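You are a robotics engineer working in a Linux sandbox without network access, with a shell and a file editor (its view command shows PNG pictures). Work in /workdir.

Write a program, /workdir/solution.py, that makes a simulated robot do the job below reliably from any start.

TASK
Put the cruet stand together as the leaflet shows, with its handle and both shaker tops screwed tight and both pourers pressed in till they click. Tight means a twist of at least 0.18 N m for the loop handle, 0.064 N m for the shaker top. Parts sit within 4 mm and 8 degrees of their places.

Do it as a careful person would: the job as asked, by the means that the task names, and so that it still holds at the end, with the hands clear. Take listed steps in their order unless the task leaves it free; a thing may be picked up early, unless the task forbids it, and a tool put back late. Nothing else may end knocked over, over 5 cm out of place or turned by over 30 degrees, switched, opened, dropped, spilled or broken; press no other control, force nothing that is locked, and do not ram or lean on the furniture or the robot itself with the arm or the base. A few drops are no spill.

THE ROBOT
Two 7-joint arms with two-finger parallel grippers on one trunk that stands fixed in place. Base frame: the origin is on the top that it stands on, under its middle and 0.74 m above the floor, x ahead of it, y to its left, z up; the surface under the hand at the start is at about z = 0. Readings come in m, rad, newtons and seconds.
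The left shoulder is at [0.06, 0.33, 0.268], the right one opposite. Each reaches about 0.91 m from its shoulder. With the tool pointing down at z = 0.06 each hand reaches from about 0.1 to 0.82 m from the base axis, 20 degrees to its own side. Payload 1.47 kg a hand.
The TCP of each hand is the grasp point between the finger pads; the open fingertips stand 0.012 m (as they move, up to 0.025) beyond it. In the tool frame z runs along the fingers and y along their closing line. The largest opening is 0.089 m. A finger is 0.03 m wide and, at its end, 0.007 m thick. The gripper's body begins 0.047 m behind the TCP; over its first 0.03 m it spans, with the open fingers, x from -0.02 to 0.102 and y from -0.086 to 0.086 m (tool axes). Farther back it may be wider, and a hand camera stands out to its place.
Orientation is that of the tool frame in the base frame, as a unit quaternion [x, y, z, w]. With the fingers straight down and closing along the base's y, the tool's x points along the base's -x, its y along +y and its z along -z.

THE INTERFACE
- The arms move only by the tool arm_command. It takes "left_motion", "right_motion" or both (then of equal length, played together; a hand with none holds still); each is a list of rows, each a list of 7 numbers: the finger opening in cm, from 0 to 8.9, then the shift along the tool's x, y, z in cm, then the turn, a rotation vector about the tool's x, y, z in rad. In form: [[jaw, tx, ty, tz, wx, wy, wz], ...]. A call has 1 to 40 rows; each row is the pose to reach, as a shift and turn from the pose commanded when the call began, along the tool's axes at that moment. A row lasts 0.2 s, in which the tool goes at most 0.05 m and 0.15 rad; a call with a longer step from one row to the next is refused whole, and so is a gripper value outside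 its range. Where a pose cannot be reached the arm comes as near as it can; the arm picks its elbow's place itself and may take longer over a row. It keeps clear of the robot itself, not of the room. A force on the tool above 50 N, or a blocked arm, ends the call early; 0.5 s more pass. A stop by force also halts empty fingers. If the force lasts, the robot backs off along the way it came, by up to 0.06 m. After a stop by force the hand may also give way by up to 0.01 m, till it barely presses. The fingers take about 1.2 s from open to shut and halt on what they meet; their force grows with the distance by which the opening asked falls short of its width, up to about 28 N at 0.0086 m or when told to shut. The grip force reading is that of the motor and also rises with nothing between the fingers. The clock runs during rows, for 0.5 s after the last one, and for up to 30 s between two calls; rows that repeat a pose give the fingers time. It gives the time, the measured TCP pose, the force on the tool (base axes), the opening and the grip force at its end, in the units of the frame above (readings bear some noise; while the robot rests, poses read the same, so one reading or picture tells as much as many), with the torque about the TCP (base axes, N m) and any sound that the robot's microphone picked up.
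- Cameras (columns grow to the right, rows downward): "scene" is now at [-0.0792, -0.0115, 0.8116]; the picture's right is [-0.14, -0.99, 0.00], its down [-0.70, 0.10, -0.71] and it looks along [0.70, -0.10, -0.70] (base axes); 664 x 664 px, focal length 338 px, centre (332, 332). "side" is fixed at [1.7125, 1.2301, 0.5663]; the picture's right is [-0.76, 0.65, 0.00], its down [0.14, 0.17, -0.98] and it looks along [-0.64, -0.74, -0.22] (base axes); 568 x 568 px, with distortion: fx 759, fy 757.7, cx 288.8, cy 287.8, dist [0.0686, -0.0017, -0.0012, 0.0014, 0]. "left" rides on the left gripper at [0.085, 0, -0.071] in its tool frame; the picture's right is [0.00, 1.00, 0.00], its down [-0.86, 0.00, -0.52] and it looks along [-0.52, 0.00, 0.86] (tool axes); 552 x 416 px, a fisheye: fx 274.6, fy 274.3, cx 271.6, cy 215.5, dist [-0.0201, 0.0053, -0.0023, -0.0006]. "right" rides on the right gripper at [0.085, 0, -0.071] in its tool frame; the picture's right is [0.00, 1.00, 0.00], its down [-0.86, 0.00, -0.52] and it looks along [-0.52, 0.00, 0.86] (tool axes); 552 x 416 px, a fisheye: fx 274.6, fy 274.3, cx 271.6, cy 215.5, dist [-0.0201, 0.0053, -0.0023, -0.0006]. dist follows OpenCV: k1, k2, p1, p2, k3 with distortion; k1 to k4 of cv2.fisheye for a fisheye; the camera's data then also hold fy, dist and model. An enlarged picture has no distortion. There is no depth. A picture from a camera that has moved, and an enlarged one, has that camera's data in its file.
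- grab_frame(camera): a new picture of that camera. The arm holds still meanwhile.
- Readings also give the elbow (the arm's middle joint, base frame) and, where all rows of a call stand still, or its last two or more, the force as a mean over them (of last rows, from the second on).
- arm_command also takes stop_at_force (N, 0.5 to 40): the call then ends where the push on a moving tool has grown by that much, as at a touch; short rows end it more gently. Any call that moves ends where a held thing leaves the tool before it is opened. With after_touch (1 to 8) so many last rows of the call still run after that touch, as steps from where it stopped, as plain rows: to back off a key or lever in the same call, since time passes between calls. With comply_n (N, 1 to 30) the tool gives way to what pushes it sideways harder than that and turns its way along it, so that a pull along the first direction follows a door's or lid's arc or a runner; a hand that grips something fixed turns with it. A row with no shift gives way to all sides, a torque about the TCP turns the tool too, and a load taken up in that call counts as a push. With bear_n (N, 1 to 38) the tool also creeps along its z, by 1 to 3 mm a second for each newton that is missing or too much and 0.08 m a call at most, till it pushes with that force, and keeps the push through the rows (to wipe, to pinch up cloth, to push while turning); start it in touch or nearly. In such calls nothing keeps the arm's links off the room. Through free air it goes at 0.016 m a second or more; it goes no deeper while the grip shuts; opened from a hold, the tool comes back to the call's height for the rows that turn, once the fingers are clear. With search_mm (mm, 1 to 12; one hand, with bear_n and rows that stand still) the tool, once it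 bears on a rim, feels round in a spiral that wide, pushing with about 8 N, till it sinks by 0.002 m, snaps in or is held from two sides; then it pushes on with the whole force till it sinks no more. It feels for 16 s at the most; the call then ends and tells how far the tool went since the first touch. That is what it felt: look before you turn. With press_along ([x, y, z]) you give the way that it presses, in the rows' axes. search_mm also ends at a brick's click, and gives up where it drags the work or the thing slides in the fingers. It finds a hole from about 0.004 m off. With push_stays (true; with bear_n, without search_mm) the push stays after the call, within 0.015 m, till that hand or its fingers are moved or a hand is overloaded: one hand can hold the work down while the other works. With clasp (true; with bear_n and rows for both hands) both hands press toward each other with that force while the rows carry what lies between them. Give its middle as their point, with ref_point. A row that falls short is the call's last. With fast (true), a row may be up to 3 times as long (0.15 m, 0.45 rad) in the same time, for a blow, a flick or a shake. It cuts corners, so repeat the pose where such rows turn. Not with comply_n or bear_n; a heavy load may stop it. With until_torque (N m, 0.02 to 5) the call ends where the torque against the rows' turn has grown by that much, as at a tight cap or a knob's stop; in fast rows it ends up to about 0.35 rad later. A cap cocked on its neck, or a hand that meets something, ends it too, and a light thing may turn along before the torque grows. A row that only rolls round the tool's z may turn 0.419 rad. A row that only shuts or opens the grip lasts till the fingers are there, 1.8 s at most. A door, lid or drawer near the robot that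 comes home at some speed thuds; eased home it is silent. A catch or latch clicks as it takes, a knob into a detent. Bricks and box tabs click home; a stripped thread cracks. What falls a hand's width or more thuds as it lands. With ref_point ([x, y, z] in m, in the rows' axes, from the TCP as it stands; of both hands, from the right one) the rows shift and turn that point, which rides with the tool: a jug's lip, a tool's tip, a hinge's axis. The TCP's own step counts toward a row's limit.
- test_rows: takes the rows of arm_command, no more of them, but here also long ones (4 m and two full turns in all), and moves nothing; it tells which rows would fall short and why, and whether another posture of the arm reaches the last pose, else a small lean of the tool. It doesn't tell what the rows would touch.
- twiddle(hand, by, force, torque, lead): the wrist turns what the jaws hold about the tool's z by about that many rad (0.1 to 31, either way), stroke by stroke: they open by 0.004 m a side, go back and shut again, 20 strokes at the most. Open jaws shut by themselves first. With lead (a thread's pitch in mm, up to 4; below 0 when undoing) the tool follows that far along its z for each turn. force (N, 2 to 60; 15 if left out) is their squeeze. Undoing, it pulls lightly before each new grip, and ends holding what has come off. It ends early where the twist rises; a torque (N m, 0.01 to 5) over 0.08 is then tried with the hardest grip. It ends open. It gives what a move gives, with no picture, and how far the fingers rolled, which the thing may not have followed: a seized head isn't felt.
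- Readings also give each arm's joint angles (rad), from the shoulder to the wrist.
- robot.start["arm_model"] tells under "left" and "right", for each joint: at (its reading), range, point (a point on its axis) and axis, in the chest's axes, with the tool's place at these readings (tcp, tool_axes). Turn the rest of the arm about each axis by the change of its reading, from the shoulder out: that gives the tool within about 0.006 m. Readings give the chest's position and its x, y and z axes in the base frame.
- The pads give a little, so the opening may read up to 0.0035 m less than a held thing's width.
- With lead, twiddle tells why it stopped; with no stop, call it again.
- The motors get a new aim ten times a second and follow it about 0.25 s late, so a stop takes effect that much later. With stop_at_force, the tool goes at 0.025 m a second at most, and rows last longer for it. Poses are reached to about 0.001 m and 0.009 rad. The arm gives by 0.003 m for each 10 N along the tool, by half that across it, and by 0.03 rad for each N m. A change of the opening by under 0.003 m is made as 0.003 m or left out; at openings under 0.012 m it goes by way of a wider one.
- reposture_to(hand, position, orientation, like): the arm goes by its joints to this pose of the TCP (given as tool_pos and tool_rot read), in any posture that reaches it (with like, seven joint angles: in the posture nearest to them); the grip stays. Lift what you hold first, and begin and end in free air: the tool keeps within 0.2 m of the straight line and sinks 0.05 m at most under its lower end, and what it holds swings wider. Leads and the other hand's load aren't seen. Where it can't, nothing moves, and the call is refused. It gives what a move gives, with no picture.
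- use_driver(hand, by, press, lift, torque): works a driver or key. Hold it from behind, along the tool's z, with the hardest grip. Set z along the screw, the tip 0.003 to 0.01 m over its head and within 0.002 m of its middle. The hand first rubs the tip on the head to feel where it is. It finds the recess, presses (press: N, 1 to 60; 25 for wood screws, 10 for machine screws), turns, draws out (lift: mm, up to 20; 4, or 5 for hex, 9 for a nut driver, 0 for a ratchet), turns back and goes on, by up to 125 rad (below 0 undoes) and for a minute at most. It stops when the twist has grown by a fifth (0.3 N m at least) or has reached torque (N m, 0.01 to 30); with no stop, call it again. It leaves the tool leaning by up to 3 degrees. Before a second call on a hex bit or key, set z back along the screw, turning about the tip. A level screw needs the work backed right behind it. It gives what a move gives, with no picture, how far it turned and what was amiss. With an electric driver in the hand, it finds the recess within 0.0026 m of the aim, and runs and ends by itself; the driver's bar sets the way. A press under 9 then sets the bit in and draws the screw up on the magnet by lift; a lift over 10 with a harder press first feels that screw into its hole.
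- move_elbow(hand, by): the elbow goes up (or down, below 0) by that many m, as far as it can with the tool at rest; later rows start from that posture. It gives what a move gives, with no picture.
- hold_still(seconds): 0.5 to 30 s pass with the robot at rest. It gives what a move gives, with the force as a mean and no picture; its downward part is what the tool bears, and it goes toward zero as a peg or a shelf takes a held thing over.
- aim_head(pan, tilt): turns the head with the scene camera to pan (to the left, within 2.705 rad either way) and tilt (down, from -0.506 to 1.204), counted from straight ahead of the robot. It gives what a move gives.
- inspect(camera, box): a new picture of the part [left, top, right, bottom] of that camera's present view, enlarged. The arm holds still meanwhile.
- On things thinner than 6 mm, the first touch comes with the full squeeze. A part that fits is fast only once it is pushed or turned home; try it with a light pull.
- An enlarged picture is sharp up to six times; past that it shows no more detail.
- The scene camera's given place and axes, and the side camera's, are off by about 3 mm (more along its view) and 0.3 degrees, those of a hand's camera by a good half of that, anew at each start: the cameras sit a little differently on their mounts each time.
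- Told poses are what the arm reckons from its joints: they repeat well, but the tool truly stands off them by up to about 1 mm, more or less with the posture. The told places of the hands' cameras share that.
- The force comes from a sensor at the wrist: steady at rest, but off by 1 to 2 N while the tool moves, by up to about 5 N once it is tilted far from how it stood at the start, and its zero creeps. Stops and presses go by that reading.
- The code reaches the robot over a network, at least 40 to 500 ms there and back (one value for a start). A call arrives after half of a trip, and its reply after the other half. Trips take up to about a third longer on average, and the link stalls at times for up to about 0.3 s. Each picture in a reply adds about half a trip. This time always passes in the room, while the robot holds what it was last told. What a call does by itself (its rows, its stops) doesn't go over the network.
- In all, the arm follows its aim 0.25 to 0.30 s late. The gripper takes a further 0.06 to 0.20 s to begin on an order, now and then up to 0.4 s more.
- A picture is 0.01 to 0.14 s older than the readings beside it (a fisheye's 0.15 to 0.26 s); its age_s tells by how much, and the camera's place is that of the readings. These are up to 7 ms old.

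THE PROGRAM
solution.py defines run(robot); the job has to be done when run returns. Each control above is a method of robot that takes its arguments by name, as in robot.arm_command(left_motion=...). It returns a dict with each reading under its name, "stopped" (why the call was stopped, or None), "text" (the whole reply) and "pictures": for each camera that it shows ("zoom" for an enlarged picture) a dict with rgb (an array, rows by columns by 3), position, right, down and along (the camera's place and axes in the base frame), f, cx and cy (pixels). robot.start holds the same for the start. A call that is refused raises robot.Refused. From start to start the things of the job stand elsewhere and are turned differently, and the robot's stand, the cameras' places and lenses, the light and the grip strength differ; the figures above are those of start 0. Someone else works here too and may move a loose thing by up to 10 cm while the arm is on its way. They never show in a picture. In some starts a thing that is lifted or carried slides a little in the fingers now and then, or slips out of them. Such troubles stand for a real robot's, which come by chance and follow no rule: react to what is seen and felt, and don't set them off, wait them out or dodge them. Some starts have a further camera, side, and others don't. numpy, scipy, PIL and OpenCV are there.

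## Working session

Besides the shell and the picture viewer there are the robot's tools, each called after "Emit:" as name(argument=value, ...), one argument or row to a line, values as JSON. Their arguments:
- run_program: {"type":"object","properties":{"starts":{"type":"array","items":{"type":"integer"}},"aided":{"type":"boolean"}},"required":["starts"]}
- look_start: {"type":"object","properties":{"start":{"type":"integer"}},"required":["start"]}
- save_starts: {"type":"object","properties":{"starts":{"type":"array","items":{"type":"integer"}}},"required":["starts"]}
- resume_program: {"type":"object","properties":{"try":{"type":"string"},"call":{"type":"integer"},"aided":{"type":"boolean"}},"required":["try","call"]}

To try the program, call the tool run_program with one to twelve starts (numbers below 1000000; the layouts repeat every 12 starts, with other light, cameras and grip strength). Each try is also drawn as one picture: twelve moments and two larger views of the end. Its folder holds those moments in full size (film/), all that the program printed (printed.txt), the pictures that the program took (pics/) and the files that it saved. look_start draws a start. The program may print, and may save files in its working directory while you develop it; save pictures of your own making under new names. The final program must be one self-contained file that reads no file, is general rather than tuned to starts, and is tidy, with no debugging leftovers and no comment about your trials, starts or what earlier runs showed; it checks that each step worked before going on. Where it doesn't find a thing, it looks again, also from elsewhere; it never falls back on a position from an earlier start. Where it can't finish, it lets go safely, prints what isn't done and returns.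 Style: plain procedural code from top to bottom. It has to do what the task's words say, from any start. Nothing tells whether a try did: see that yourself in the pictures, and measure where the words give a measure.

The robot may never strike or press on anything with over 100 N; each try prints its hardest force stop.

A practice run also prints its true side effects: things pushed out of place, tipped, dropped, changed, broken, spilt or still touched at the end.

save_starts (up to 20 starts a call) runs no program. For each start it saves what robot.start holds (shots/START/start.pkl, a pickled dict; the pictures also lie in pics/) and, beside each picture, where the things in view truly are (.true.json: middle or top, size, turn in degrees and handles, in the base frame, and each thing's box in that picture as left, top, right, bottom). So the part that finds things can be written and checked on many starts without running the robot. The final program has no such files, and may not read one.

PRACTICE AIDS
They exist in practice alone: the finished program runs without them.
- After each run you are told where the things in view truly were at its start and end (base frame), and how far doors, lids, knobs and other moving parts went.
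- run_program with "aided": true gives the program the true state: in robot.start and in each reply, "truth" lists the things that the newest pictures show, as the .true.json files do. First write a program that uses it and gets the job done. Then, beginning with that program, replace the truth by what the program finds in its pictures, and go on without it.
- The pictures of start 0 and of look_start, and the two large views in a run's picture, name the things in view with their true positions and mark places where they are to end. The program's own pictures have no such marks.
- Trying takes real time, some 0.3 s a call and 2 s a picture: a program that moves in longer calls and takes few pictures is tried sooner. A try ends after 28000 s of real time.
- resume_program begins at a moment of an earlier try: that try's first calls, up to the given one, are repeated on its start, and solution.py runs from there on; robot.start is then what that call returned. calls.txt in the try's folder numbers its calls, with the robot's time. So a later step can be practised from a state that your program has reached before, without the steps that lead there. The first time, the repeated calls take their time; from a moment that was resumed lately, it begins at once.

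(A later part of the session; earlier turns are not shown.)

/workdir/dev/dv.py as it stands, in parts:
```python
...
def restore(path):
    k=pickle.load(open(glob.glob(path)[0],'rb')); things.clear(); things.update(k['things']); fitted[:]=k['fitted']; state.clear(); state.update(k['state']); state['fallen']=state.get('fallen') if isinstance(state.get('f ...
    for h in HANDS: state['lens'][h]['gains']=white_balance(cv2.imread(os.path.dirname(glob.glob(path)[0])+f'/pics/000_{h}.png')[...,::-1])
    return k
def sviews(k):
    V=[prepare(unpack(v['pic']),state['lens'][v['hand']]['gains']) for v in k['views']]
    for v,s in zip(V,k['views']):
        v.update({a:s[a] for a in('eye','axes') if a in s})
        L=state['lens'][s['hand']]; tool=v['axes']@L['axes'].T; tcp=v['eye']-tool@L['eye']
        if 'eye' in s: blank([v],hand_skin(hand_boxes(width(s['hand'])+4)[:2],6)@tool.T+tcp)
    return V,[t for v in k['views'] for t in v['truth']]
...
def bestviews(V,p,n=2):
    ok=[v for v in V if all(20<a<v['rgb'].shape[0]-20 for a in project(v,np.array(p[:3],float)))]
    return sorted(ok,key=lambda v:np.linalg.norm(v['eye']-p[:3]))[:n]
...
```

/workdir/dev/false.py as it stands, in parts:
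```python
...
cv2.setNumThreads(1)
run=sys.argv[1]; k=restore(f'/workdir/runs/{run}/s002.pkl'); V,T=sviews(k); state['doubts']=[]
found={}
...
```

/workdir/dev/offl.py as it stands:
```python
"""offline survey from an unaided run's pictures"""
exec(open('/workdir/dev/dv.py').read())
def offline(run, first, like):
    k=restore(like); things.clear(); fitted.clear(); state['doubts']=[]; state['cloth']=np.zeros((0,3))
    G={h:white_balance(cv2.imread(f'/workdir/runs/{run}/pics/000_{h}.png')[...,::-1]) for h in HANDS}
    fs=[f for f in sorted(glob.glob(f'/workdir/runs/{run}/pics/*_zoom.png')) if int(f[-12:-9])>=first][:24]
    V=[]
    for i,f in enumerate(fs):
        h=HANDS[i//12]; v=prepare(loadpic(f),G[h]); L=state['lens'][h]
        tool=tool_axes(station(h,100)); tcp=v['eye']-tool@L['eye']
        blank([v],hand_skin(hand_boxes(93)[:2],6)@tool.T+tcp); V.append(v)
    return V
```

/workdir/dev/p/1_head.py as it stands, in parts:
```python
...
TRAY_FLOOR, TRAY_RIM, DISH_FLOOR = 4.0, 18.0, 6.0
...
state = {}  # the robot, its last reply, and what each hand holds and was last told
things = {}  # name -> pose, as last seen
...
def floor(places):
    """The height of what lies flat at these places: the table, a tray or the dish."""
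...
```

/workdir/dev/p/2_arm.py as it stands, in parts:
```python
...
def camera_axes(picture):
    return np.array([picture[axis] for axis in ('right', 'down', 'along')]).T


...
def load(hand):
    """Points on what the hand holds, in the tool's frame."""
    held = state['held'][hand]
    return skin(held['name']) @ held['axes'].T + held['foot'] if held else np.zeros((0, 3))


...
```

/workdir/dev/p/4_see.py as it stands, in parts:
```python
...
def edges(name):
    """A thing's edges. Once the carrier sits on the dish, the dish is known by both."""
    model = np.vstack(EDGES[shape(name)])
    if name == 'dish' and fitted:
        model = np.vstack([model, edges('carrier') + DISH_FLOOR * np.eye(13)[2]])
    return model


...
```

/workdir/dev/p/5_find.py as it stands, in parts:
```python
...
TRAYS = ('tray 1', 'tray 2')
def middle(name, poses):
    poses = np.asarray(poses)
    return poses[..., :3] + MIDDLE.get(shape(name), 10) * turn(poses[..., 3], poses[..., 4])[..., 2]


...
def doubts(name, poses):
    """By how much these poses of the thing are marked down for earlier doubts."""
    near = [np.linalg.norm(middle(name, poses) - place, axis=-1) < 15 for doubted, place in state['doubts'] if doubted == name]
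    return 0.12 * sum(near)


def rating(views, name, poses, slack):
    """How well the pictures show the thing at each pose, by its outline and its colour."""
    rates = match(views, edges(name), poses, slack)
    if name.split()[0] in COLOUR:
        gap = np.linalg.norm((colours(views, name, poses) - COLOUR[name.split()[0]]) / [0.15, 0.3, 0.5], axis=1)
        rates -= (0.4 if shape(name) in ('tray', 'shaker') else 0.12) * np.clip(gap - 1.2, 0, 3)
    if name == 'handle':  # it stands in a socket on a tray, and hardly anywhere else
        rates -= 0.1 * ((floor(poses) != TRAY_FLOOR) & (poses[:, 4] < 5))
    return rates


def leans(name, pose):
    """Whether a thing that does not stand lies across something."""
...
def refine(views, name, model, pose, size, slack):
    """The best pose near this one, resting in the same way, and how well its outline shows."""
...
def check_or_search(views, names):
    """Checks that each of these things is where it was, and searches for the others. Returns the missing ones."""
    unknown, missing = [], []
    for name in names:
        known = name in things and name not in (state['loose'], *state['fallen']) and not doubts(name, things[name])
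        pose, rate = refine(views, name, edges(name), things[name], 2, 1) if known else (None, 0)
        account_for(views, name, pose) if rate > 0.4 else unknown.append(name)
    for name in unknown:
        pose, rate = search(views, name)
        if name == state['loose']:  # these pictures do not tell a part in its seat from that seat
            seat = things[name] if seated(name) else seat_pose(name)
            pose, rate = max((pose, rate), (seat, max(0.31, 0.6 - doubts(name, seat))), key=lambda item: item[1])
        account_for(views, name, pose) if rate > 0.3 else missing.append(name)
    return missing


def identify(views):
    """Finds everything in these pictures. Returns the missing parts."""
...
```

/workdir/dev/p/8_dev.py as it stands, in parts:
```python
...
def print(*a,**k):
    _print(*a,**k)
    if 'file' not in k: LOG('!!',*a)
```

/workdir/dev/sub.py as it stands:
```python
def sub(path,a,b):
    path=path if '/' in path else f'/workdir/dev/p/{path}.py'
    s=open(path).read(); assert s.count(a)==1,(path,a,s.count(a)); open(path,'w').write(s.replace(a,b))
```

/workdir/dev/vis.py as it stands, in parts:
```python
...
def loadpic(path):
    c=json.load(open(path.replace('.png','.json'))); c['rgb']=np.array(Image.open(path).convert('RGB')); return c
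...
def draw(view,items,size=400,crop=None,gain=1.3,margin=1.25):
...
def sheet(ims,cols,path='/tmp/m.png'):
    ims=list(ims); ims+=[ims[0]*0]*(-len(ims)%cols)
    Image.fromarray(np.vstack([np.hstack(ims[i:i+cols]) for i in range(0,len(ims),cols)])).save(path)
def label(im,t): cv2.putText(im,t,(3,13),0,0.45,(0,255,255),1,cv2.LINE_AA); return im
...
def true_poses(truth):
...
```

```bash
cd /workdir; sed -n '440,520p' runs/069_start149/calls.txt | awk '{printf "%s:%s:%s ", $1,$2,substr($4,1,4)}'; echo; ls runs/069_start149/pics | grep png | tr '\n' ' ' | cut -c1-2500; cat dev/p/9_resume.py; cat dev/p/8_dev.py | head -100
```

```text
440:819.0:arm_ 441:822.2:arm_ 442:823.7:arm_ 443:824.7:arm_ 444:828.0:arm_ 445:829.0:arm_ 446:830.5:arm_ 447:833.7:arm_ 448:835.4:arm_ 449:836.4:arm_ 450:839.6:arm_ 451:840.7:arm_ 452:841.9:arm_ 453:845.2:arm_ 454:846.6:arm_ 455:847.7:arm_ 456:850.9:arm_ 457:851.9:arm_ 458:853.4:arm_ 459:856.6:arm_ 460:858.3:arm_ 461:859.3:arm_ 462:862.6:arm_ 463:864.0:arm_ 464:867.1:arm_ 465:868.7:arm_ 466:869.8:arm_ 467:871.1:arm_ 468:872.4:arm_ 469:873.6:arm_ 470:875.3:arm_ 471:876.7:arm_ 472:877.8:arm_ 473:878.8:arm_ 474:879.9:arm_ 475:884.3:arm_ 476:885.3:arm_ 477:886.8:arm_ 478:887.8:arm_ 479:888.9:arm_ 480:890.5:arm_ 481:890.6:insp 482:893.4:arm_ 483:894.8:repo 484:901.6:arm_ 485:904.5:arm_ 486:904.7:insp 487:905.9:arm_ 488:906.0:insp 489:907.3:arm_ 490:909.5:arm_ 491:911.1:arm_ 492:912.9:arm_ 493:918.0:arm_ 494:918.1:insp 495:918.4:insp 496:919.7:arm_ 497:925.5:arm_ 498:927.0:arm_ 499:928.9:arm_ 500:929.0:insp 501:933.6:arm_ 502:935.0:arm_ 503:936.2:repo 504:939.8:arm_ 505:939.9:insp 506:941.2:arm_ 507:941.3:insp 508:942.5:arm_ 509:944.8:arm_ 510:946.4:arm_ 511:948.5:arm_ 512:949.5:arm_ 513:952.9:arm_ 514:954.4:arm_ 515:957.8:arm_ 516:959.3:arm_ 517:960.5:repo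 518:963.0:arm_ 519:963.1:insp 520:963.4:insp 
000_left.png 000_right.png 000_scene.png 000_side.png 002_zoom.png 011_zoom.png 012_zoom.png 013_zoom.png 014_zoom.png 016_zoom.png 017_zoom.png 018_zoom.png 019_zoom.png 022_zoom.png 023_zoom.png 024_zoom.png 025_zoom.png 027_zoom.png 028_zoom.png 029_zoom.png 031_zoom.png 036_zoom.png 037_zoom.png 038_zoom.png 039_zoom.png 041_zoom.png 042_zoom.png 043_zoom.png 044_zoom.png 049_zoom.png 052_zoom.png 068_zoom.png 075_zoom.png 077_zoom.png 080_zoom.png 086_zoom.png 089_zoom.png 094_zoom.png 096_zoom.png 098_zoom.png 106_zoom.png 107_zoom.png 114_zoom.png 117_zoom.png 119_zoom.png 126_zoom.png 127_zoom.png 133_zoom.png 135_zoom.png 137_zoom.png 216_zoom.png 222_zoom.png 224_zoom.png 231_zoom.png 232_zoom.png 237_zoom.png 243_zoom.png 245_zoom.png 253_zoom.png 254_zoom.png 259_zoom.png 265_zoom.png 267_zoom.png 281_zoom.png 285_zoom.png 287_zoom.png 293_zoom.png 294_zoom.png 300_zoom.png 302_zoom.png 304_zoom.png 310_zoom.png 311_zoom.png 319_zoom.png 321_zoom.png 323_zoom.png 405_zoom.png 407_zoom.png 409_zoom.png 415_zoom.png 416_zoom.png 424_zoom.png 428_zoom.png 430_zoom.png 448_zoom.png 452_zoom.png 454_zoom.png 529_zoom.png 534_zoom.png 536_zoom.png 542_zoom.png 543_zoom.png 548_zoom.png 554_zoom.png 556_zoom.png 568_zoom.png 569_zoom.png 570_zoom.png 571_zoom.png 575_zoom.png 576_zoom.png 577_zoom.png 578_zoom.png 580_zoom.png 581_zoom.png 582_zoom.png 583_zoom.png 585_zoom.png 586_zoom.png 587_zoom.png 588_zoom.png 592_zoom.png 593_zoom.png 595_zoom.png 596_zoom.png 598_zoom.png 599_zoom.png 600_zoom.png 601_zoom.png 605_zoom.png 607_zoom.png 619_zoom.png 620_zoom.png 621_zoom.png 622_zoom.png 626_zoom.png 627_zoom.png 628_zoom.png 629_zoom.png 631_zoom.png 632_zoom.png 633_zoom.png 634_zoom.png 639_zoom.png 640_zoom.png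 641_zoom.png 642_zoom.png 646_zoom.png 647_zoom.png 648_zoom.png 649_zoom.png 651_zoom.png 652_zoom.png 653_zoom.png 654_zoom.png 658_zoom.png 660_zoom.png 672_zoom.png 673_zoom.png 674_zoom.png 675_zoom.png 679_zoom.png 680_zoom.png 681_zoom.png 682_zoom.png 684_zoom.png 685_zoom.png 686_zoom.png 687_zoom.png 692_zoom.png 693_zoom.png 694_zoom.png 695_zoom.png 699_zoom.png 700_zoom.png 701_zoom.png 702_zoom.png 704_zoom.png 705_zoom.png 706_zoom.png 707_zoom.png 711_zoom.png 713_zoom.png 723_zoom.png 727_zoom.png 729_zoom.png 736_zoom.png 737_zoom.png 742_zoom.png 744_zoom.png 746_zoom.png 756_zoom.png 758_zoom.png 760_zoom.png 768_zoom.png 769_zoom.png 774_zoom.png 778_zoom.png 794_zoom.png 796_zoom.png 798_zoom.png 808_zoom.png 81


import base64,zlib
SAVED=pickle.loads(zlib.decompress(base64.b64decode(b'eJzNnHt8E1Xax1OgLTelCrIusJoFXBGxplcKws4oYNACQrmsgtCENiUpoYltCrRcGhRFNErVeFnkxUFAFhVRYLmJzIDiBV3fgrKLKBIWWGRRqeuF1UV5Z+bMOSfPMzll9a+Xjx/T/nJy5jfP8z3POXMynWibx68pdZj/5sX7xDIi/kDVtJq48XNm0OetCPoi8VjXqtoZ4brs0rJQtS97Rm0wEvBWV3vr4rGOpdW+slBVTaS6tiwSfyweSzdbxmOZVeWkyWPxYse98SFpU+OL4iXxPsVpxen3xv2ZsfTySF3YZ3ykVUVRfPH95N3WsbRB8VGjRt16Xv9n/q/YEYlPXTykj+kwMV02X53jNYf1L8/897VKf4/rzfWz0A/tzIn7M/ztjMP7OyQfvDPtLmMB6e7F+ay7XLO3cjlFd7kX6u5SqzvNxz6eZvwvWgG7a1MeqPG30Jm8bOKG/JIG+Y6Vv6+OzxnHvL3s6ezq1d2jgc4yy/Q4B3zVLfQXaVdet2Vsg/zQwdz7Jsyk/V0up+yvdSgQbKGvmxpGe5f0WCCvLa89OCe3hPU12fXw4kOFPuRtZqDKN83bkrcnH+4Xq5/SIL9+T8drl+d6WH+DPp1wWe+0KSgPYV843OKp5s+e+OjEEXPlz/d9mN5h4x2su193Lhheu3ooykONNxhpobOsRGOX5z5tkPvN6lG8/K5BrLNu4eGnX9o+GZ5r25pQ2XRf5MLQtZ1LXFwestxkMVcpO7wgdndH/7sOM/zeqvKg7+eCFy2Ru3QuvGTv0pvgCadHQuEWz/ZfzfcFnv+sQd65Ty8O2wZrGZtqdi+5eoTsv0hqvP3ABNneW0unqqzIePjjxXNlZfL8W7dsvUMr/mrrC2cLRsh7avrOLohUIlD8oWB5i6D8FAgu6ZeYK/9j35qFJ8fewnJbtLi2VderR6LchkO11b7qFs/29fvOdLpn1Dx54qC/zpf/WC0Hbzkaq/lNNvHVNkhetfEy6LClE/727RW7ShY1yLf/dfCN//PcNHnTqvCb2y6+nnQUszp0TjA7rI1lVAQiEV95fHK8j/86/xR/jf8m/y1+nz/oz/ff4Iul10S8EZ9Z1dNnhMp9QfPHNkFfRcT8qZU31UDIJFaKeg8rv31P9++kyWseeWLvxx+pym3Hb9lfcFrNWPD4kAeDaXJwdv3qfkM+VEs7nhj6avtvpHZvnP4h/dXWGslFMDAjEKlJ0X2r4sz79APcPyTceP81jwwNtdWsV/nIZbvOT8h1aFffs/L4gTqHjN8/sXFQpy/ff169vmpl2o5h7Wzv+473+zyw6Ae1dE7FLdFDbW3vW9UkFKhKaSyzuPV95pn/qf/iGz0nskbJOyKPXd5meUSeVqH/2xmWRfrQMUZshshnfpq9fuIrc2RDrtgblTteecnYnvvGyQ2r7u/4Qm49SV7RAllyrB25rPcsefbX4xZ9snC6vPSP+r9LokJ97Y7fHN10qF7+vovj2K/jPvn99/R/XerJCbXxzva1fDq4LpB/zWrBv4v2Hao6I3XPu/L8+XNvSfSdG3/Yteb1xAapvq52xytbDqpvX7VhZW7wCzU4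Zf3FXZ9MSBfnPTNizrpT0pYOB9asO7Vf7dx1+4QHXj2p1h09cuJ42jFp8lOX37H7Xx9IH131w7Fdaccl96Kzg2Z//5m07dE2XU8VDpSmfJYYqhWPV9tkdqpbWyFLw8oGnf3x/BmJzESRsnCKs2lNoLz83YWl/zx5uF5uKMhs+49Gn2xOtVvDVigioVCqaaw1DcXwx89s7//T+TNq8R3Hbt08opu0aN2sP2eNGC9NciytvvS33aSzXXttP69b6fDmv1Zl+GS17uF7gjePGK8G2l07/0yZrLabblpVyfBLrw5M85tDyd8oHkf5/s+eSUz9StpZ6dt9/bdH1AdmXlYyv+Rj9Zv+K7LS3Glywf6Suht2v6MeH3XK8+OVZ6Uu0puf/HkoGUf+J/+/DSD/8pZQe2fmzme6nRkpD30wePI/KyIaHSEi/bHYsnsHf3GZduWz+37zRvlczSQ+EJX3D3x+qfN5Wb7k1Jb1rf9cTwqzc4Hc3bD272p58NWvheauCxC9991CfepfH1yxLDpT7t73ze+fHlemmbgUzSdnsvoXDBrpQK+ZCzeO/lztXXvzV0eaDrNB80L/jOkPPvSe+uK26zZ0ueJj9dpry8p2/+pzadneXUuzJx1Xf6pYtWndJyelnbcOHn9qyjvSZ2/3XtX9mZNSj80PPPhI4QlpR9fLvxjdWlOXfZf17nfeE2rHK29f/+z7J6XUPvggNs/kRfGAoRHoYUUg31jqfhwhEdjY0ljp8W3NPGOs3Lnhzi+vWTuWOaG/W+//Vw5ra41pp8q8wvA/bMw9rX11qRYl1HbHZ7/7eJ8+cWbtUjIv6fwP9dnSTwatLyvRRInjtr/Z85f50Uy35Gk76ehn006rrwa8u6vuTag0gfHvMkqf0of8o+82DFfnjVSlHt7bev9zgkTblZLPkWqUVhF3y3ddY1C5NJZR5quKVKdy3Yq4zjLx/T4sk0NVWlWpJlAv+lBWrFUg6TrI3yXVVVBWn1bEvJJGXs2I+rcbsTwmDmG9sqf695+Pk4dkZ5ZUfvuNNG3Tk/FepWP+ixDGD9244mjhRGn5/QfkDVNPq8+s7Nr+VCyhbp6+a45RqD9bNGfp/jGl0vKGmdcVtWslnVv71f6RU0dLxmA9qbebMWHeS5unkhD6m1kA/V/9vMj5/526/XlRSHTIwqEaH4FMvMYyp+cJDWT6/p2HFKMnpsmJLU//7YEzk+Wnx15d+dCUbcT+9guswz3ziGeHdTUp15LfoxXkd0e2tVZr7Q3MEDljKevykvuo7qzD31aGB/f1aJfpv9bHp5FotJCwr3sPn9JfOyKdazr6p71vn1bjW689t/oPJdLChxqWvK3/3jV/zvBB2hG1376Bhdl9Jqh/eDc3a86EO6Wruq5I9NyRp24fpLxxzprW9C5TnDN1eM2dS3Z/q5/z6TFbr7j3/DxN///pMUNrL+gwf8l01/JTX0rKl/mPdvpclj5c99TaQw80SbWhl996pMPNUvPLp36vT7zqjn+a76sbOwWv/kh/vy5I3rc+bznUo1npnUWiWdzTv724p556vy9YTqRR/u2jjMWxNxA0F8exjPJQ7VR90Tc5ri+NhedmpuusdV2ViFh57SmTY3pj6cGQQZf/hlhGpLa6Su/aTaucPshrq6Yn/Z5eFgxFUlzuj1zYyorJTZ5BVmOntTJ0mNeISvi1bjLQPQLdOS+1HhXoCaRH65Nf7XpCoMtzUuuKQCfnJT96bS+oewS6Njd1P+R87e3Z+fZF/gXt5fkC/wLd0ZBa9yA9Qf3Xpdad9al10h/3mcDx7wt1Fn+kKwLdiv9Vw1xQ9wh0Fn/UjxV/W/sojXMe8i9oz+KP/Qt0Fn+kk/jb46YJ8pIVTa3LAj2MdBJ3/bh1qXWSd+6H6k6UR6pbeWfxoXqC8pAHdfIa7XJxPtQVgU7y7lnwTSHyL9BJ3u39kLzb25O8e748NAD5F7QneU/hX6A7aH5RHKy82+KmIU6ozvKOdFmgk7zb86ggHhTqsy617kE8KJAT5l8BnPDzVQAnPJ4K4ITHXwGc6H4GQl0R6Na8c3jlYORfoLP6gPqx5iNb+yitAzLyL2jP6gP2L9AJJ/Y4EE7scSOccN4UwIldlykPKC8WJ7Y8KogfqjchfhzWnjDmh+qszvSFOqszeVB3Ih6obvEzadcgqCdo/ZGhTvjxVGxGuiLQyWti2TU3If8CnfBj74fwY29v1ZkPlg1B/gXtCT8p/At0B60nSLfmd8Yn80/rzECoszqDdMKPPS9hxBXzibiiehPiivlfYB3X4sdD+5mdWneguuQBvPHjegBvfBx5IG+MKw/gTZu09Uaos3ltCNTZvDYU+Rfo1nkXLxiG/At0Nq+hfghv9vZROn/djPwL2rN5DfsX6Fa9Yjx7AG+cZw/g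jXPrAbzZdYs3W17CiEMP5I1x6IG82XggvNn5cSEONQGHGuCQ1zcNcsj8aIDDKPOvAQ75+NUAh5w3DXIo33Mz1C0Od/vcyL9Atzj8/uBw5F+gWxza+rE4tLUnHEavH3Er8i9ob3Fo9y/QHXR+RHEgHHLONcAh51kDHNrjTDjkdUCDHDI+NcChx5bfJsSnBjlkfGqAQ84nOy/EpxV3G59Ux3xSnfDJ1wlUZ9d9A6Fu1Uk2TqlO+OTxpDrhk+eL6mxddyvyL9Ct6741rhHIv0Bn6zrUj3XdZ2sfpeu3kci/oD1b12H/Ap3wyfln/gmfjH/mn7S3xc3ik4135gdxS/Uw4pb5RNxSvQlxy/xTDvOgzuok5grxGRXwGRXwGRXwGRXwGRXwGRXwGRXwGQV8aiyPUcCndsVlo5B/wuH4+29D/gU64dPej8WnrT15TeyZNxr5F7QnfNr7VwS6g64PRyL/ZD3J+I8CPhVbfAif2szvcDwRt1HAJ+c2Cvjk3EYhn4zbKOCTr+uigE9eV6OAz6T9NEtvRNwmBNwmBNwmBNwmBNwmBNwmBNwmBNwmBNwmBNwmALf6cUcj/6R+poXHIP+C9tb1sq19lF7XlCD/gvbsegf1rwh0wi0fFwnILRsXCcCtzs8IqBNuE71HFSM/iOcE5JbxnADccp4TgFu+rktAblm9TUBu+T4krquIN8wtiaOdW6pjbqmOuaU65pbqmFuqY26pjrmlOuaW+UfcMv+IQ+afrEsHTy1B/gU64VY72H0s8k+4rTmA9ISgvbVetfVPuHU430Q+Cbfawo7YP1kPfLAana+1HliWOxLqhFtHhVqM/JD9H7beoDrh1h5/he4XoXw1oesy5p/yhngg3Nr5wdxSHXOrCLhVBNwqgNukfS3ALb/OUgC3Sft4gFt+PasAbvn1hQK45XFWALd8PlUAt7xeKYBbXicVwC3nUIHcrn9rHPJPuG2XNR75J+1zy1E/1jph0tYxyD/RGZ8K4JbXTwVwy+unArjV69stULfq7ZZpw5EfwpstzoRbfh2nAG55vVUAt/b84nqrAG7t/GBuFQG3JC52bqmO96mojvepqI73qahuff/C9/EsnXCbtH9o6db3PyxuVLe+B2DXHcy/qfP1HvOP1rHMP1onMP9kfcvqJPOPuGX+yXqgagLSCbfRJ58vQf5JvdV+Go38k/yw+sn8Iz6Zf1KH2fzO/JP1A5vfqW5x2y4Lx5Nwy/d1LZ1wa8+Lguoq1fH6lvlH61uq4/UtOy+0vqU65tYD+LTreN/eA/jkdd4D+WTzggfwmbS/B/hM2lcEfPJ5ygP45NcdHsAnXyd4AJ98neABfPL52gP41OM2Fvmn+/ZIt74fPNc8Bvk3OdTzgo5r7V+xedwD+OR10gP45Bx6IJ98/xnwmbRfDfjk9dAD+OT1xAP4tOcR7w94AJ9J+66ATzs/eH9AE3CoCTjUBBxqAg41AYeagENNwKEm4FADHPL5UQMc8vlUAxzy9aEGOHScvasE+Td1Z9ExpBMOnd7+Y5B/kzdnl1/dhvyTOsnWjRrgkM/LGuCQ1z0NcJi0Lwo4TNoXhXWS74sCDnl90wCH9vza9lEhh3wfFdZJvo8q4NBaT9s4pDrmkOr4e0yqEw75+pPqUbT+pDr+XonqhENeB6huXR+x+Yv5J+tGNt8x/4hP5h/xyfyT+ZqtD5l/dF3P/KN9Kuaf7Iuy9TDzT+ohWz8z/2g/n/lH3zcx/+h7T6pnId6YH8QP1fH34Mwnur+C6k0CHX+vRHX8vZIs4I3q+L4LquP7LqjuRPdXUB1/by4D3vj4lSFvjEMZ8MY5lAFvnEMZ8MY5lAFvSde5gDe+rpMBb3ydKQPe+LpUBrzxdawMeOPrXhnwxtfJMuCNr99kwBufN2XImy3+MuJKhrzZ8ovvz5Exb5gfxFUY1yuka6iOhQE/fFyEIT9sHIUBP5yrMOCHcxWG/DCuwoAfzlUY8MPXRWHAD19HhQE/fN0VBvzwdWAY8MPXjWHAD5/fw4Afvh4IA374+iEM+OHrjTDkh61PwoAfPt+FAT/2fOH7+hRB3hWQ96T7eWDe+f0/cJ7i18Uw7/w6GuSd86CAvHMeFJB3vq5QQN6T9gdg3WDrFgXkna9zFJB3vi5SQN553VBA3nndUEDeed1QQN6T9iUEdUOBeef3iQnqhgLybs8LrhvMJ+KhCY93pLPx3gvq+H7OJpB3zkMTyDtf5zSBvPN5uQnknc/jTSDvfN5vAnnn64QmkHe+rmgCeefrkCZB3ptA3u394PVJE8i73SdenzSBvNvjgNcnTTDvtjiz8d4X+UR5d1h/yY/v06Y6vk+b6gmUd6pb45rvP1g62+ccDHXbfXSWju9rorqG7jNh/tH378w/yjvzL2iP6znzL9Ad6Pt3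5h/VeeYf1Xmq2+6jo35Qnac6zi/zifLrAnm06/h+exfIIz+uC+aR+XSBPPLzcoE88ji4QB553Fwgjzy/LpBHPr5cII/29vi+IBfIo113oP0TF8gjX4e4QB75OHWBPPJx6gJ55OPUJcijS5BHjyCPHkEePSCPSfstII+8DntAHpP2f0Aek/aRYB75vhzMI79vEOQx6T5DmEdbe9t9hjCPNt2B97tAHpP2u+B45PcNwjzy+z9hHvn9gSCPSfcHCvLYKMhjI8gj76cR5pEdtxHkkftsBHnk59UI8sjHaSPIo1130uv3m5B/us85BPkXtMf3JzeCPNp1BxpfjSCP9vNi3x8NgHoWGneNII98vDSCPCbtK+LxhXT8d0kayEvSvhPMC9/XAnlJ2ocEebHrbD0zGOpRel0jI/+C9vjvDjSQF7vuQHHWYF74vhysk7Y4ZKFxpIG8JO2/CfLSLMhLM8gL76cZ5oUdtxnkhftsBnnh82AzyItdd9L6Vgh1a7ywuDWDvNjb478bagZ5sesOFOdmkBf7+bLryr5Qz0LxbwZ5Sbpf9G5Ln5NaV1D8qe6gPPeFukegawKdXb+7oB6l38vkQT0haI//Lo/5F+iOhtQ6Wyeg82VxRvHJQvEcTY87J7XO4oZ0j0DXBDr73qoX1K11MjsvqicE7fHfkzL/At3RkFr3ID0KfNr1qEBPcJ08kKumyhsO+8rji2OZobCvKlA1LV7cM9am2leT6vk/9M+hzT/J/+M7KnndRl8lwZ96W5+a08X8m3WJvK5SHdY/+ofb6dW+cLCOPGmuJhIyfY2KtYn4Zkfitw9r7XBEAjN8A50DcoqyXe2NJxWVGg91KQ2HagY6J7myC1w5Bf2c17myc3IHFPZz6q9FRQWTkxpWhyJmw6JC0q7AlWs0c7lyzBerqfFfqLpMP9Akoy/zLfR+JFR9V63P7Mtl9mT0YL5YbaZVB4znkpXOCpRH/AOND+fl58G3rGPoRyB6pfHsIae3alrQR04nv9A8icL+pskCV1E/Z052blGheaS83Dzz18JccuD+9ER9wamhWebnc/PzjQ/muooGGK/5hQMmtzcfSgOjlt/fRbrM7z+gwGiYl+/qD1rSsA0YkByunDzrF9o2KW40LEUkHUktkiJndZBrxZY0SRW4HPQei5zLegOFTj9kbg45dF4+iY8BRq5+RHLI/AIjdjmuPNKmKJ8enQfPlWOlNC/Xin9hrpVcp3m4Gqc3GAzNcnqdxt/7O71TQ7URZ8Tvcxohu7rGWe8MVeg95WXnmBbysvNyCie3L/Pr48qphz4QCYSqiFeLICusuYX9B9B2xtOb9DaTciwASaT6WfHNwQJVJ09u7/d5y51hb1U/ZyQQjAxkn8jV0xXXR5Q+juJuOfayOfxiF4GxZDwxzC0lOt6yfUqB5Fa1J1596q2/3+2W3na+8fTqY+N8yc11NEjz0y91qT/qfsmtJrKmjtz/1fNuabTxuvYce+wB/RzFxPycus0sHEtZq6TmF8PRZrZnzdSFxuG6zGE/+GKX2kde3C2tWLKnzYKQA71LHLgl6/CxS2xDkJzWYf0U/nNyhls6sSCj9+Hru+txuXFx/+I3/+SWvnkssqNy/g9u9cMX2+b87lSdrugvsz/8ya1uJI+g9MWShiTp739vKJ/Y48W2bmnva4MKL8lPd0uftrnc6Eg/XTg2SftPr7htZulBPayfvmxG3y0deD+zNLTfCduzNJzZOfPtTQNu59GXtJV/az84vIop7IMgDzyup6yE0Mz4Yp3Q4CVHYv3GrUTwxHVOMZSNTNQ+/NsnSl7Db1upoB+PXWof0wSVd08GHxzy+AK3euDY2LPvf/Qrt/o6ibNbTqPQrdE96cbc0lerzUZu9SBJky/WIWmIk1NYuP62ixaOTNMz2HxwaFPntW7p6LltvZ5dNtsXy/55A93sT27Xs+mE58bFbq39omtb6cNHDzUc72azKAt1t8K/n+4x5Dq3tO+qm9s/N8Kl88LHvdHWdNmMBgYPNEicrR1829bOp7uDVQKCIH2tY77mzHJfLD1SXasnUH/XfEJglVevHbGssupaX8RZE/FWlTvNp5eyRyCR8mGMidkH3OqmH7/ePGzFu27pORoU8swjs9Ubh6/v9szOWUk/bKatWtd5Z8XdmsdJqGhjOix2xNpXhEIGieHSemSYfrRWt1n5TJr+oY7V+nLGSR+HWrlC18zDHqHFaqNuba92j1taZRWRypW0zS5jvHdT3JJKh9Qr/mp9EC7zVa7W2zBnlc/pvxU7KtfQD8626oK0wSgdwQeT/LQLBYJOM3BJZo5alUXdQIf4elIkksysptWH/bCjz7e7l9x5jWVGvl27gJnXNlx38YQ2v04yc5H1KFabIZY67Z5Lq558aPQvMjTK8bMN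dTAevuqs8Xung2Qlxpy+94qtJW51+VbzJ7f0rBVYbkeh1Y79wCwTOxOiF7DzilG6f/wmOT7k0bJ2Q59YrKrG/Dj3i0d+kaFhP99Qll5wIv5woGy603qYKfd0+BEDzj1uda1VvlMQvYzOU+wHSLTs8/xsojsEQ6Gw03qMbAqE2OhXbQit7WqM11vdUiMN0VarVFsDrFQQIsuFW9pjjN1LQ0l2MshTVJOHup4qffzqjXU6+3z7OjtckpOn6PmxH14gswd1MiwZ5onciYc6t9Bs0cknetfff9xLr/ZG0zGf/yIn7p/vpD0BWJ+uwi1C/DKZ0FuE+FG9Htx25IYLjaoXKWB2YFK7sY/xX+DmTkHJacHNRWQWo08154beM3LVc58OsLW6ofNBkqFDxjv625IxPWRNHeWWmowS2Oc7Fp7UhviMRdtzQ53MdQdxZTxiPHme0MvB15tvdqtHjJMun6ivX2xD3OrQLX1oPAX2vb+w1Rm1NDZ1xrgl2j6p7JjrJoEnWv3fNJ+bV+GWojam7Z4Y9y1SxD3R9txTZqU+bwUD5ckV0Cg0e3fpGTOSMfIDt/oXsnZPsrKOzDn6UoEsut3S4+QELmBFpct29T1jBZpxla/WVxtLL9MXhjXxkR1b1Wb/H+bbV0c=')))
def begin(robot):
    things.clear(); things.update(SAVED['things']); fitted[:]=SAVED['fitted']; state.update(SAVED['state']); state.update(robot=robot,reply=SAVED['reply']); DEV['calls']=SAVED['calls']
    patch_state()
def patch_state(): pass
while not (STEPS[0][1].__name__=='fit_pourer' and tuple(STEPS[0][2:])==('pourer 1',)): del STEPS[0]


# ---- development logger
import sys, re, pickle, time, traceback
NAMES={'cruet stand dish':'dish','ring carrier':'carrier','oil cruet':'oil','vinegar cruet':'vinegar','salt shaker':'salt','pepper shaker':'pepper','toothpick holder':'holder','loop handle':'handle','pourer':'pourer','shaker top':'top'}
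DEV=dict(n=0,calls=0,truth=[],pic=None,views=[])
def LOG(*a):
    with open('log.txt','a') as f: print(*a,file=f)
def R1(p): return np.round(np.array(p,float),1).tolist()
def true_poses(truth):
    out=[]
    for t in truth:
        n=NAMES.get(t['name'])
        if not n: continue
        c=np.array(t['centre'])*1000; L=t['size'][2]*1000
        p=np.array([*(c-turn(t['yaw'],t['tilt'])@[0,0,L/2]),t['yaw'],t['tilt']])
        if t['tilt']<10: p=np.array([c[0],c[1],t['foot_top_z'][0]*1000,t['yaw'],t['tilt']])
        if n=='handle' and t['tilt']<10: p[3]+=90
        if n=='carrier': p[:3]+=turn(t['yaw'],0)@[0,8.55,0]
        out.append((n,p,c))
    return out
def versus(name,pose,truth):
    k=name.split()[0]; lying=pose[4]>45; half={'pourer':27,'top':9,'salt':30.5,'pepper':30.5,'holder':34,'handle':48,'oil':55,'vinegar':55}.get(k,0)
    c=pose[:3]+turn(pose[3],pose[4])[:,2]*half*lying
    cand=[((c-(cc if lying else p[:3])),p) for n,p,cc in true_poses(truth) if n==k]
    if not cand: return ''
    d,p=min(cand,key=lambda a:np.linalg.norm(a[0])); return f'ERR {R1(d)} true yaw {p[3]:.0f} tilt {p[4]:.0f}'
def pack(pic): return {k:(cv2.imencode('.png',v)[1] if k=='rgb' else v) for k,v in pic.items()}
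def stash(tag,**more):
    DEV['n']+=1
    pickle.dump(dict(things={k:v.copy() for k,v in things.items()},fitted=list(fitted),state={k:v for k,v in state.items() if k not in('robot','reply')},
        reply={k:v for k,v in state['reply'].items() if k!='pictures'},calls=DEV['calls'],**more),open(f'{tag}{DEV["n"]:03d}.pkl','wb'))
    return DEV['n']
_call=call
def call(control,**args):
    r=_call(control,**args); DEV['calls']+=1
    if control=='inspect':
        DEV['truth']=r.get('truth',[]); DEV['pic']=r['pictures']['zoom']; DEV['views']=DEV['views'][-23:]+[dict(pic=DEV['pic'],truth=DEV['truth'],hand=args['camera'])]
    if control in('arm_command','reposture_to'):
        h=args.get('hand') or ('left' if 'left_motion' in args else 'right')
        extra=[l for l in r['text'].split('\n') if not re.match(r'(time|left|right|chest|head|truth)',l)]
        extra=[re.sub(r'; the commanded pose.*','',e).replace('the force on the tool changed by as much as was asked','TOUCH').replace('the torque grew by the amount asked','TORQUE') for e in extra]
        f=sys._getframe(1); names=[]
        while f and len(names)<3:
            if f.f_code.co_name not in('send','move','glide'): names.append(f.f_code.co_name)
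            f=f.f_back
        p=actual(h); p[3]=wrap(p[3])
        LOG(f"#{DEV['calls']} {r['time']:.0f} {'<'.join(names[:2])} {h[0]} {R1(p)} F{r[h+'_ft_force']} T{r[h+'_ft_torque'][2]} w{r[h+'_gripper_width']*1000:.1f}",np.round(r[h+'_joint angles'],2).tolist(),*[e[:400] for e in extra])
    return r
_locate=locate
def locate(view,name,pose,cover):
    pose,rate=_locate(view,name,pose,cover)
    n=stash('k',pic=pack(DEV['pic']),name=name,truth=DEV['truth'],eye=view['eye'],axes=view['axes'],found=(pose,rate),cover=cover.astype(np.float16))
    LOG(f'   LOOK k{n:03d} {name} {R1(pose)} rate {rate:.2f} moved {np.linalg.norm(pose[:2]-things[name][:2]):.1f}',versus(name,pose,DEV['truth']))
    return pose,rate
_check_hold=check_hold
def check_hold(hand):
    held=state['held'][hand]; before=held['foot'].copy(); _check_hold(hand); view=DEV['view']; pose,rate=DEV['climb']; name=held['name']; tcp,tool=measured(hand)
    n=stash('k',pic=pack(DEV['pic']),name=name,truth=DEV['truth'],eye=view['eye'],axes=view['axes'],found=(pose,rate),cover=fingers(hand).astype(np.float16))
    LOG(f'   INHAND k{n:03d} {name} shift',R1((pose[:3]-tcp-tool@before)@turn(actual(hand)[3],0)),f'rate {rate:.2f}',versus(name,pose,DEV['truth']))
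_climb=climb
def climb(*a,**k):
    DEV['climb']=_climb(*a,**k); return DEV['climb']
_photo=photo
def photo(hand,place,size):
    view=_photo(hand,place,size); DEV['views'][-1].update(eye=view['eye'],axes=view['axes']); DEV['view']=view; return view
_identify=identify
def identify(views):
    t=time.process_time(); n=stash('s',views=[dict(v,pic=pack(v['pic'])) for v in DEV['views']]); missing=_identify(views)
    truth=[t_ for v in DEV['views'] for t_ in v['truth']]
    LOG(f'   SURVEY s{n:03d} missing {missing} {time.process_time()-t:.0f} s')
    for k,p in things.items(): LOG('      ',k,R1(p),versus(k,p,truth))
    return missing
_search=search
def search(views,name):
    pose,rate=_search(views,name); LOG(f'      search {name} {rate:.2f}'); return pose,rate
_best=best
def best(hand,poses,opening,points):
    p,g=_best(hand,poses,opening,points)
    if sys._getframe(1).f_code.co_name=='grasp': LOG('   GRASP',hand,R1(p),'gap',round(g,1),'opening',opening)
    return p,g
_lower=lower
def lower(hand,goal,clear,force=5):
    s=_lower(hand,goal,clear,force); LOG('   LOWER short',round(s,1),'aside',R1((actual(hand)-goal)[:3]@turn(goal[3],0))[:2]); return s
_feel=feel_for_seat
def feel_for_seat(hand,goal,sunk,force):
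    c=DEV['calls']; _feel(hand,goal,sunk,force)
    if DEV['calls']>c: LOG('   FEEL calls',DEV['calls']-c,R1((actual(hand)-goal)[:3]@turn(goal[3],0)))
_attempt=attempt
def attempt(step,*args):
    n=stash('a'); LOG(f'== STEP {step.__name__} {args} a{n:03d} after call {DEV["calls"]}'); ok=_attempt(step,*args)
    if step.__name__=='calibrate': LOG('   CAL',R1(state['lens'][args[0]]['eye']))
    return ok
_print=print
def print(*a,**k):
    _print(*a,**k)
    if 'file' not in k: LOG('!!',*a)
```

```bash
cd /workdir; cat dev/dv.py | cut -c1-220; python3 - <<'E'
exec(open('/workdir/dev/dv.py').read())
import json
for n in (529,534,536,542,543,548,554,556,605,607,658,660,711,713,723,727,729,736,737,742,744,746,756,758,760,768,769):
    p=loadpic(f'/workdir/runs/069_start149/pics/{n:03d}_zoom.png')
    A=camera_axes(p); C=np.array([[0,1,0],[-0.857,0,-0.515],[-0.515,0,0.857]]).T
    tool=A@C.T; tcp=1000*np.array(p['position'])-tool@[85,0,-71]
    print(n,tcp.round(),round(np.degrees(np.arctan2(-tool[0,1],tool[1,1]))),round(np.degrees(np.arctan2(tool[2,0],-tool[2,2]))))
E
grep -E 'STEP|GRASP' runs/070_start149/log.txt | tail -22 | cut -c1-120
```

```text
import os
os.environ.setdefault('PARTS','1_head 2_arm 3_move 4_see 5_find 6_task')
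exec(open('/workdir/dev/vis.py').read())
src=open('/workdir/dev/p/8_dev.py').read()
exec(src[src.index('def R1'):src.index('def pack')])
def unpack(pic):
    pic=dict(pic); pic['rgb']=cv2.imdecode(pic['rgb'],1); return pic
def restore(path):
    k=pickle.load(open(glob.glob(path)[0],'rb')); things.clear(); things.update(k['things']); fitted[:]=k['fitted']; state.clear(); state.update(k['state']); state['fallen']=state.get('fallen') if isinstance(state.get('f
    for h in HANDS: state['lens'][h]['gains']=white_balance(cv2.imread(os.path.dirname(glob.glob(path)[0])+f'/pics/000_{h}.png')[...,::-1])
    return k
def sviews(k):
    V=[prepare(unpack(v['pic']),state['lens'][v['hand']]['gains']) for v in k['views']]
    for v,s in zip(V,k['views']):
        v.update({a:s[a] for a in('eye','axes') if a in s})
        L=state['lens'][s['hand']]; tool=v['axes']@L['axes'].T; tcp=v['eye']-tool@L['eye']
        if 'eye' in s: blank([v],hand_skin(hand_boxes(width(s['hand'])+4)[:2],6)@tool.T+tcp)
    return V,[t for v in k['views'] for t in v['truth']]
def kview(k):
    v=prepare(unpack(k['pic'])); v.update({a:k[a] for a in('eye','axes') if a in k}); return v
def bestviews(V,p,n=2):
    ok=[v for v in V if all(20<a<v['rgb'].shape[0]-20 for a in project(v,np.array(p[:3],float)))]
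    return sorted(ok,key=lambda v:np.linalg.norm(v['eye']-p[:3]))[:n]
def show(run,ns,size=330,cols=3,margin=1.9):
    ims=[]
    for n in ns:
        k=restore(f'/workdir/runs/{run}/k{n:03d}.pkl'); v=kview(k); p,r=k['found']
        m=in_sight(v,edges(k['name']),p,k['cover'].astype(float))
        ims.append(label(draw(v,[(m,p)],size,margin=margin,gain=1.1),f"k{n} {k['name']} {r:.2f}"))
    sheet(ims,cols)
529 [ 483. -117.  147.] 10 -30
534 [ 617. -384.  187.] 170 0
536 [ 616. -388.  182.] 170 0
542 [576. -97. 186.] 180 0
543 [576. -96. 186.] 180 0
548 [578. -95. 189.] -180 0
554 [468.  94. 187.] 150 0
556 [468.  94. 182.] 150 0
605 [469.  95. 187.] 150 0
607 [469.  95. 182.] 150 0
658 [469.  95. 187.] 150 0
660 [469.  95. 182.] 150 0
711 [ 532. -101.  210.] -133 0
713 [ 532. -103.  205.] -133 0
723 [ 532. -103.  210.] -173 0
727 [469.  95. 187.] 150 0
729 [470.  94. 182.] 150 0
736 [ 501. -137.  185.] 70 0
737 [ 501. -138.  185.] 70 0
742 [ 501. -137.  189.] 70 0
744 [587. 252.  97.] 145 0
746 [587. 252.  92.] 145 0
756 [496. 144.  97.] 100 0
758 [496. 144.  93.] -81 45
760 [496. 144.  88.] -80 45
768 [ 487. -148.  227.] 40 -45
769 [ 487. -148.  227.] 40 -45
   GRASP left [567.2, 104.5, 67.7, 160.0, -20.0] gap 36.0 opening 44
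== STEP fit_top ('top 1',) a050 after call 264
   GRASP left [468.0, 192.5, 33.7, 110.0, 30.0] gap 28.4 opening 44
   GRASP left [568.0, -57.0, 91.7, 70.0, 30.0] gap 7.6 opening 44
== STEP fit_top ('top 2',) a061 after call 365
   GRASP left [559.5, 183.0, 33.7, 110.0, 30.0] gap 31.8 opening 44
   GRASP left [539.1, -102.2, 150.0, 210.1, 0.0] gap 40.0 opening 40
   GRASP left [492.2, -119.2, 91.7, 190.0, 30.0] gap 7.9 opening 44
== STEP fill_ring ('oil',) a075 after call 484
   GRASP right [617.2, -383.5, 127.0, -190.0, 0.0] gap 40.0 opening 34
== STEP fill_ring ('vinegar',) a081 after call 502
   GRASP left [542.5, -103.3, 150.0, 228.7, 0.0] gap 14.7 opening 40
   GRASP left [468.0, 94.2, 127.0, 150.0, 0.0] gap 40.0 opening 34
== STEP fit_pourer ('pourer 1',) a090 after call 537
   GRASP left [587.4, 253.0, 37.3, 144.8, 0.0] gap 16.4 opening 32
   GRASP left [500.4, 146.1, 33.2, 279.4, 45.0] gap 33.9 opening 34
   GRASP left [542.0, -103.8, 150.0, 207.9, 0.0] gap 9.5 opening 40
== STEP fit_pourer ('pourer 2',) a104 after call 602
   GRASP left [671.7, 286.5, 43.3, 174.8, 0.0] gap 2.1 opening 32
   GRASP left [541.9, -105.2, 150.0, 188.1, 0.0] gap 8.4 opening 40
   GRASP left [508.1, 168.3, 33.2, 39.8, 45.0] gap 30.9 opening 34
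   GRASP left [542.5, -103.6, 150.0, 128.2, 0.0] gap 8.4 opening 40
```

```bash
cd /workdir; python3 - <<'E'
import json,glob,numpy as np,collections
out=collections.defaultdict(list); tr=[]
for d in sorted(glob.glob('shots/*/')):
    T=[]
    for f in glob.glob(d+'pics/*.true.json'):
        j=json.load(open(f)); T+=j if isinstance(j,list) else j.get('things',j)
    trays={t['name']:t['centre'] for t in T if 'tray' in t['name']}
    if len(trays)<2: continue
    ys=[c[1] for c in trays.values()]; xs=[c[0] for c in trays.values()]; tr.append((min(ys),max(ys),max(xs)))
    for t in T:
        if 'tray' in t['name']: continue
        out[t['name']].append((1000*max(min(ys)-t['centre'][1],t['centre'][1]-max(ys)),1000*(t['centre'][0]-max(xs))))
for k,v in out.items(): v=np.array(v); print(k,len(v),v.min(0).round(),v.max(0).round())
tr=np.array(tr); print(len(tr),tr.min(0),tr.max(0))
E
grep -v -E 'Traceback|File|TypeError|run=sys|~~~|WARN' /tmp/false0.txt | tail -n +15| cut -c1-300
```

```text
cruet stand dish 120 [-315.    5.] [-259.   91.]
ring carrier 120 [-31. -90.] [-11. -50.]
oil cruet 120 [-89.  56.] [-51. 113.]
vinegar cruet 120 [ -81. -104.] [-65. -92.]
salt shaker 120 [-70.  -4.] [-70.   7.]
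pepper shaker 120 [-10.  66.] [ 27. 100.]
toothpick holder 120 [-80.  86.] [-65.  97.]
loop handle 120 [73.  2.] [87. 41.]
pourer 240 [ -22. -114.] [163. 113.]
shaker top 240 [-25. -92.] [170. 116.]
cruet leaflet 120 [-329. -342.] [-169. -321.]
red staff t-shirt 56 [311. -51.] [318. -34.]
30 [-0.494  0.169  0.491] [-0.181  0.425  0.563]
127 handle 0.59/0.39 [-75 175L t0] | top 2 0.68/0.38 [-6 391R t90] | holder 0.52/0.37 [-125 465R t90] | pourer 2 0.56/0.33 [-20 143L t80]
128 handle 0.47/0.30 [102 125L t0] | top 2 0.54/0.32 [-202 -236R t64] | holder 0.47/0.30 [223 19R t0] | pourer 2 0.50/0.22 [67 135L t92]
```

```bash
cd /workdir; kill -- -$(cat /tmp/bash_jobs.1000/e284c5672b42/pid) 2>/dev/null; python3 - <<'E'
exec(open('/workdir/dev/sub.py').read())
sub('5_find','''    """By how much these poses of the thing are marked down for earlier doubts."""
    near = [np.linalg.norm(middle(name, poses) - place, axis=-1) < 15 for doubted, place in state['doubts'] if doubted == name]
    return 0.12 * sum(near)
''','''    """By how much these poses of the thing are marked down: much at a place that is in doubt, and a little round it."""
    gaps = [np.linalg.norm(middle(name, poses) - place, axis=-1) for doubted, place in state['doubts'] if doubted == name]
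    return sum(0.09 * (gap < 15) + 0.03 * (gap < 150) for gap in gaps)
''')
sub('5_find','''        rates -= 0.1 * ((floor(poses) != TRAY_FLOOR) & (poses[:, 4] < 5))
''','''        rates -= 0.1 * ((floor(poses) != TRAY_FLOOR) & (poses[:, 4] < 5))
    sides = [things[tray][1] for tray in TRAYS if tray in things and tray != name]
    if len(sides) == 2:  # far beyond the trays the table may have ended, and what shows there is the floor
        rates -= 0.15 * (np.abs(poses[:, 1] - np.mean(sides)) > np.ptp(sides) / 2 + 240)
''')
sub('5_find',"and not doubts(name, things[name])\n","and doubts(name, things[name]) < 0.1\n")
E
cat > /tmp/t1.py <<'E'
exec(open('/workdir/dev/offl.py').read())
import time
cv2.setNumThreads(1)
_s=search
def search(V,n):
    p,r=_s(V,n); print(n,np.round(p),round(r,2),flush=True); return p,r
V=offline('069_start150',12,'/workdir/runs/070_start150/s002.pkl'); t=time.time()
print(identify(V),time.time()-t)
E
python3 /tmp/t1.py; grep -A16 'SURVEY s002' runs/070_start150/log.txt | grep holder
```

```text
tray 1 [ 485. -346.    0.  170.    0.] 0.91
tray 2 [492. 328.   0. 179.   0.] 0.87
dish [563. -34.   0.   0.   0.] 0.76
carrier [ 428. -318.    4.   81.    0.] 0.76
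oil [ 598. -290.    4.    0.    0.] 0.65
vinegar [390. 261.   4.   0.   0.] 0.57
pepper [ 585. -370.    4.    0.    0.] 0.71
salt [491. 258.   4.   0.   0.] 0.74
socket 1 [474. 404.   4.   0.   0.] 0.87
socket 2 [394. 406.   4.   0.   0.] 0.85
handle [ 514. -433.    4.  351.    0.] 0.6
top 1 [482. 348.   4.   0.   0.] 0.73
top 2 [609. 335.   4.   0.   0.] 0.65
holder [581. 252.   4.   0.   0.] 0.42
pourer 1 [461. 493.   8. 235.  76.] 0.68
pourer 2 [415. 341.  16. 212.  90.] 0.6
[] 85.35692143440247
       holder [584.8, 251.8, 4.0, 0.0, 0.0] ERR [5.8, -2.2, 0.0] true yaw 89 tilt 0
```

```bash
cd /workdir; cat > /tmp/t2.py <<'E'
exec(open('/workdir/dev/dv.py').read())
ims=[]
for run in ('070_start150','055_start118','055_start113'):
    k=restore(f'/workdir/runs/{run}/s002.pkl'); V,T=sviews(k)
    p=[p for n,p,c in true_poses(T) if n=='holder'][0]
    p=refine(V,'holder',edges('holder'),p,1,1)[0]
    for v in bestviews(V,p,2):
        ims.append(label(draw(v,[(edges('holder')[:1],p)],260,margin=1.9,gain=1.1) if 0 else draw(v,[(edges('holder')[::6],p)],260,margin=1.9,gain=1.1),run[4:]))
sheet(ims,3)
E
python3 /tmp/t2.py
```

```text
(no output)
```

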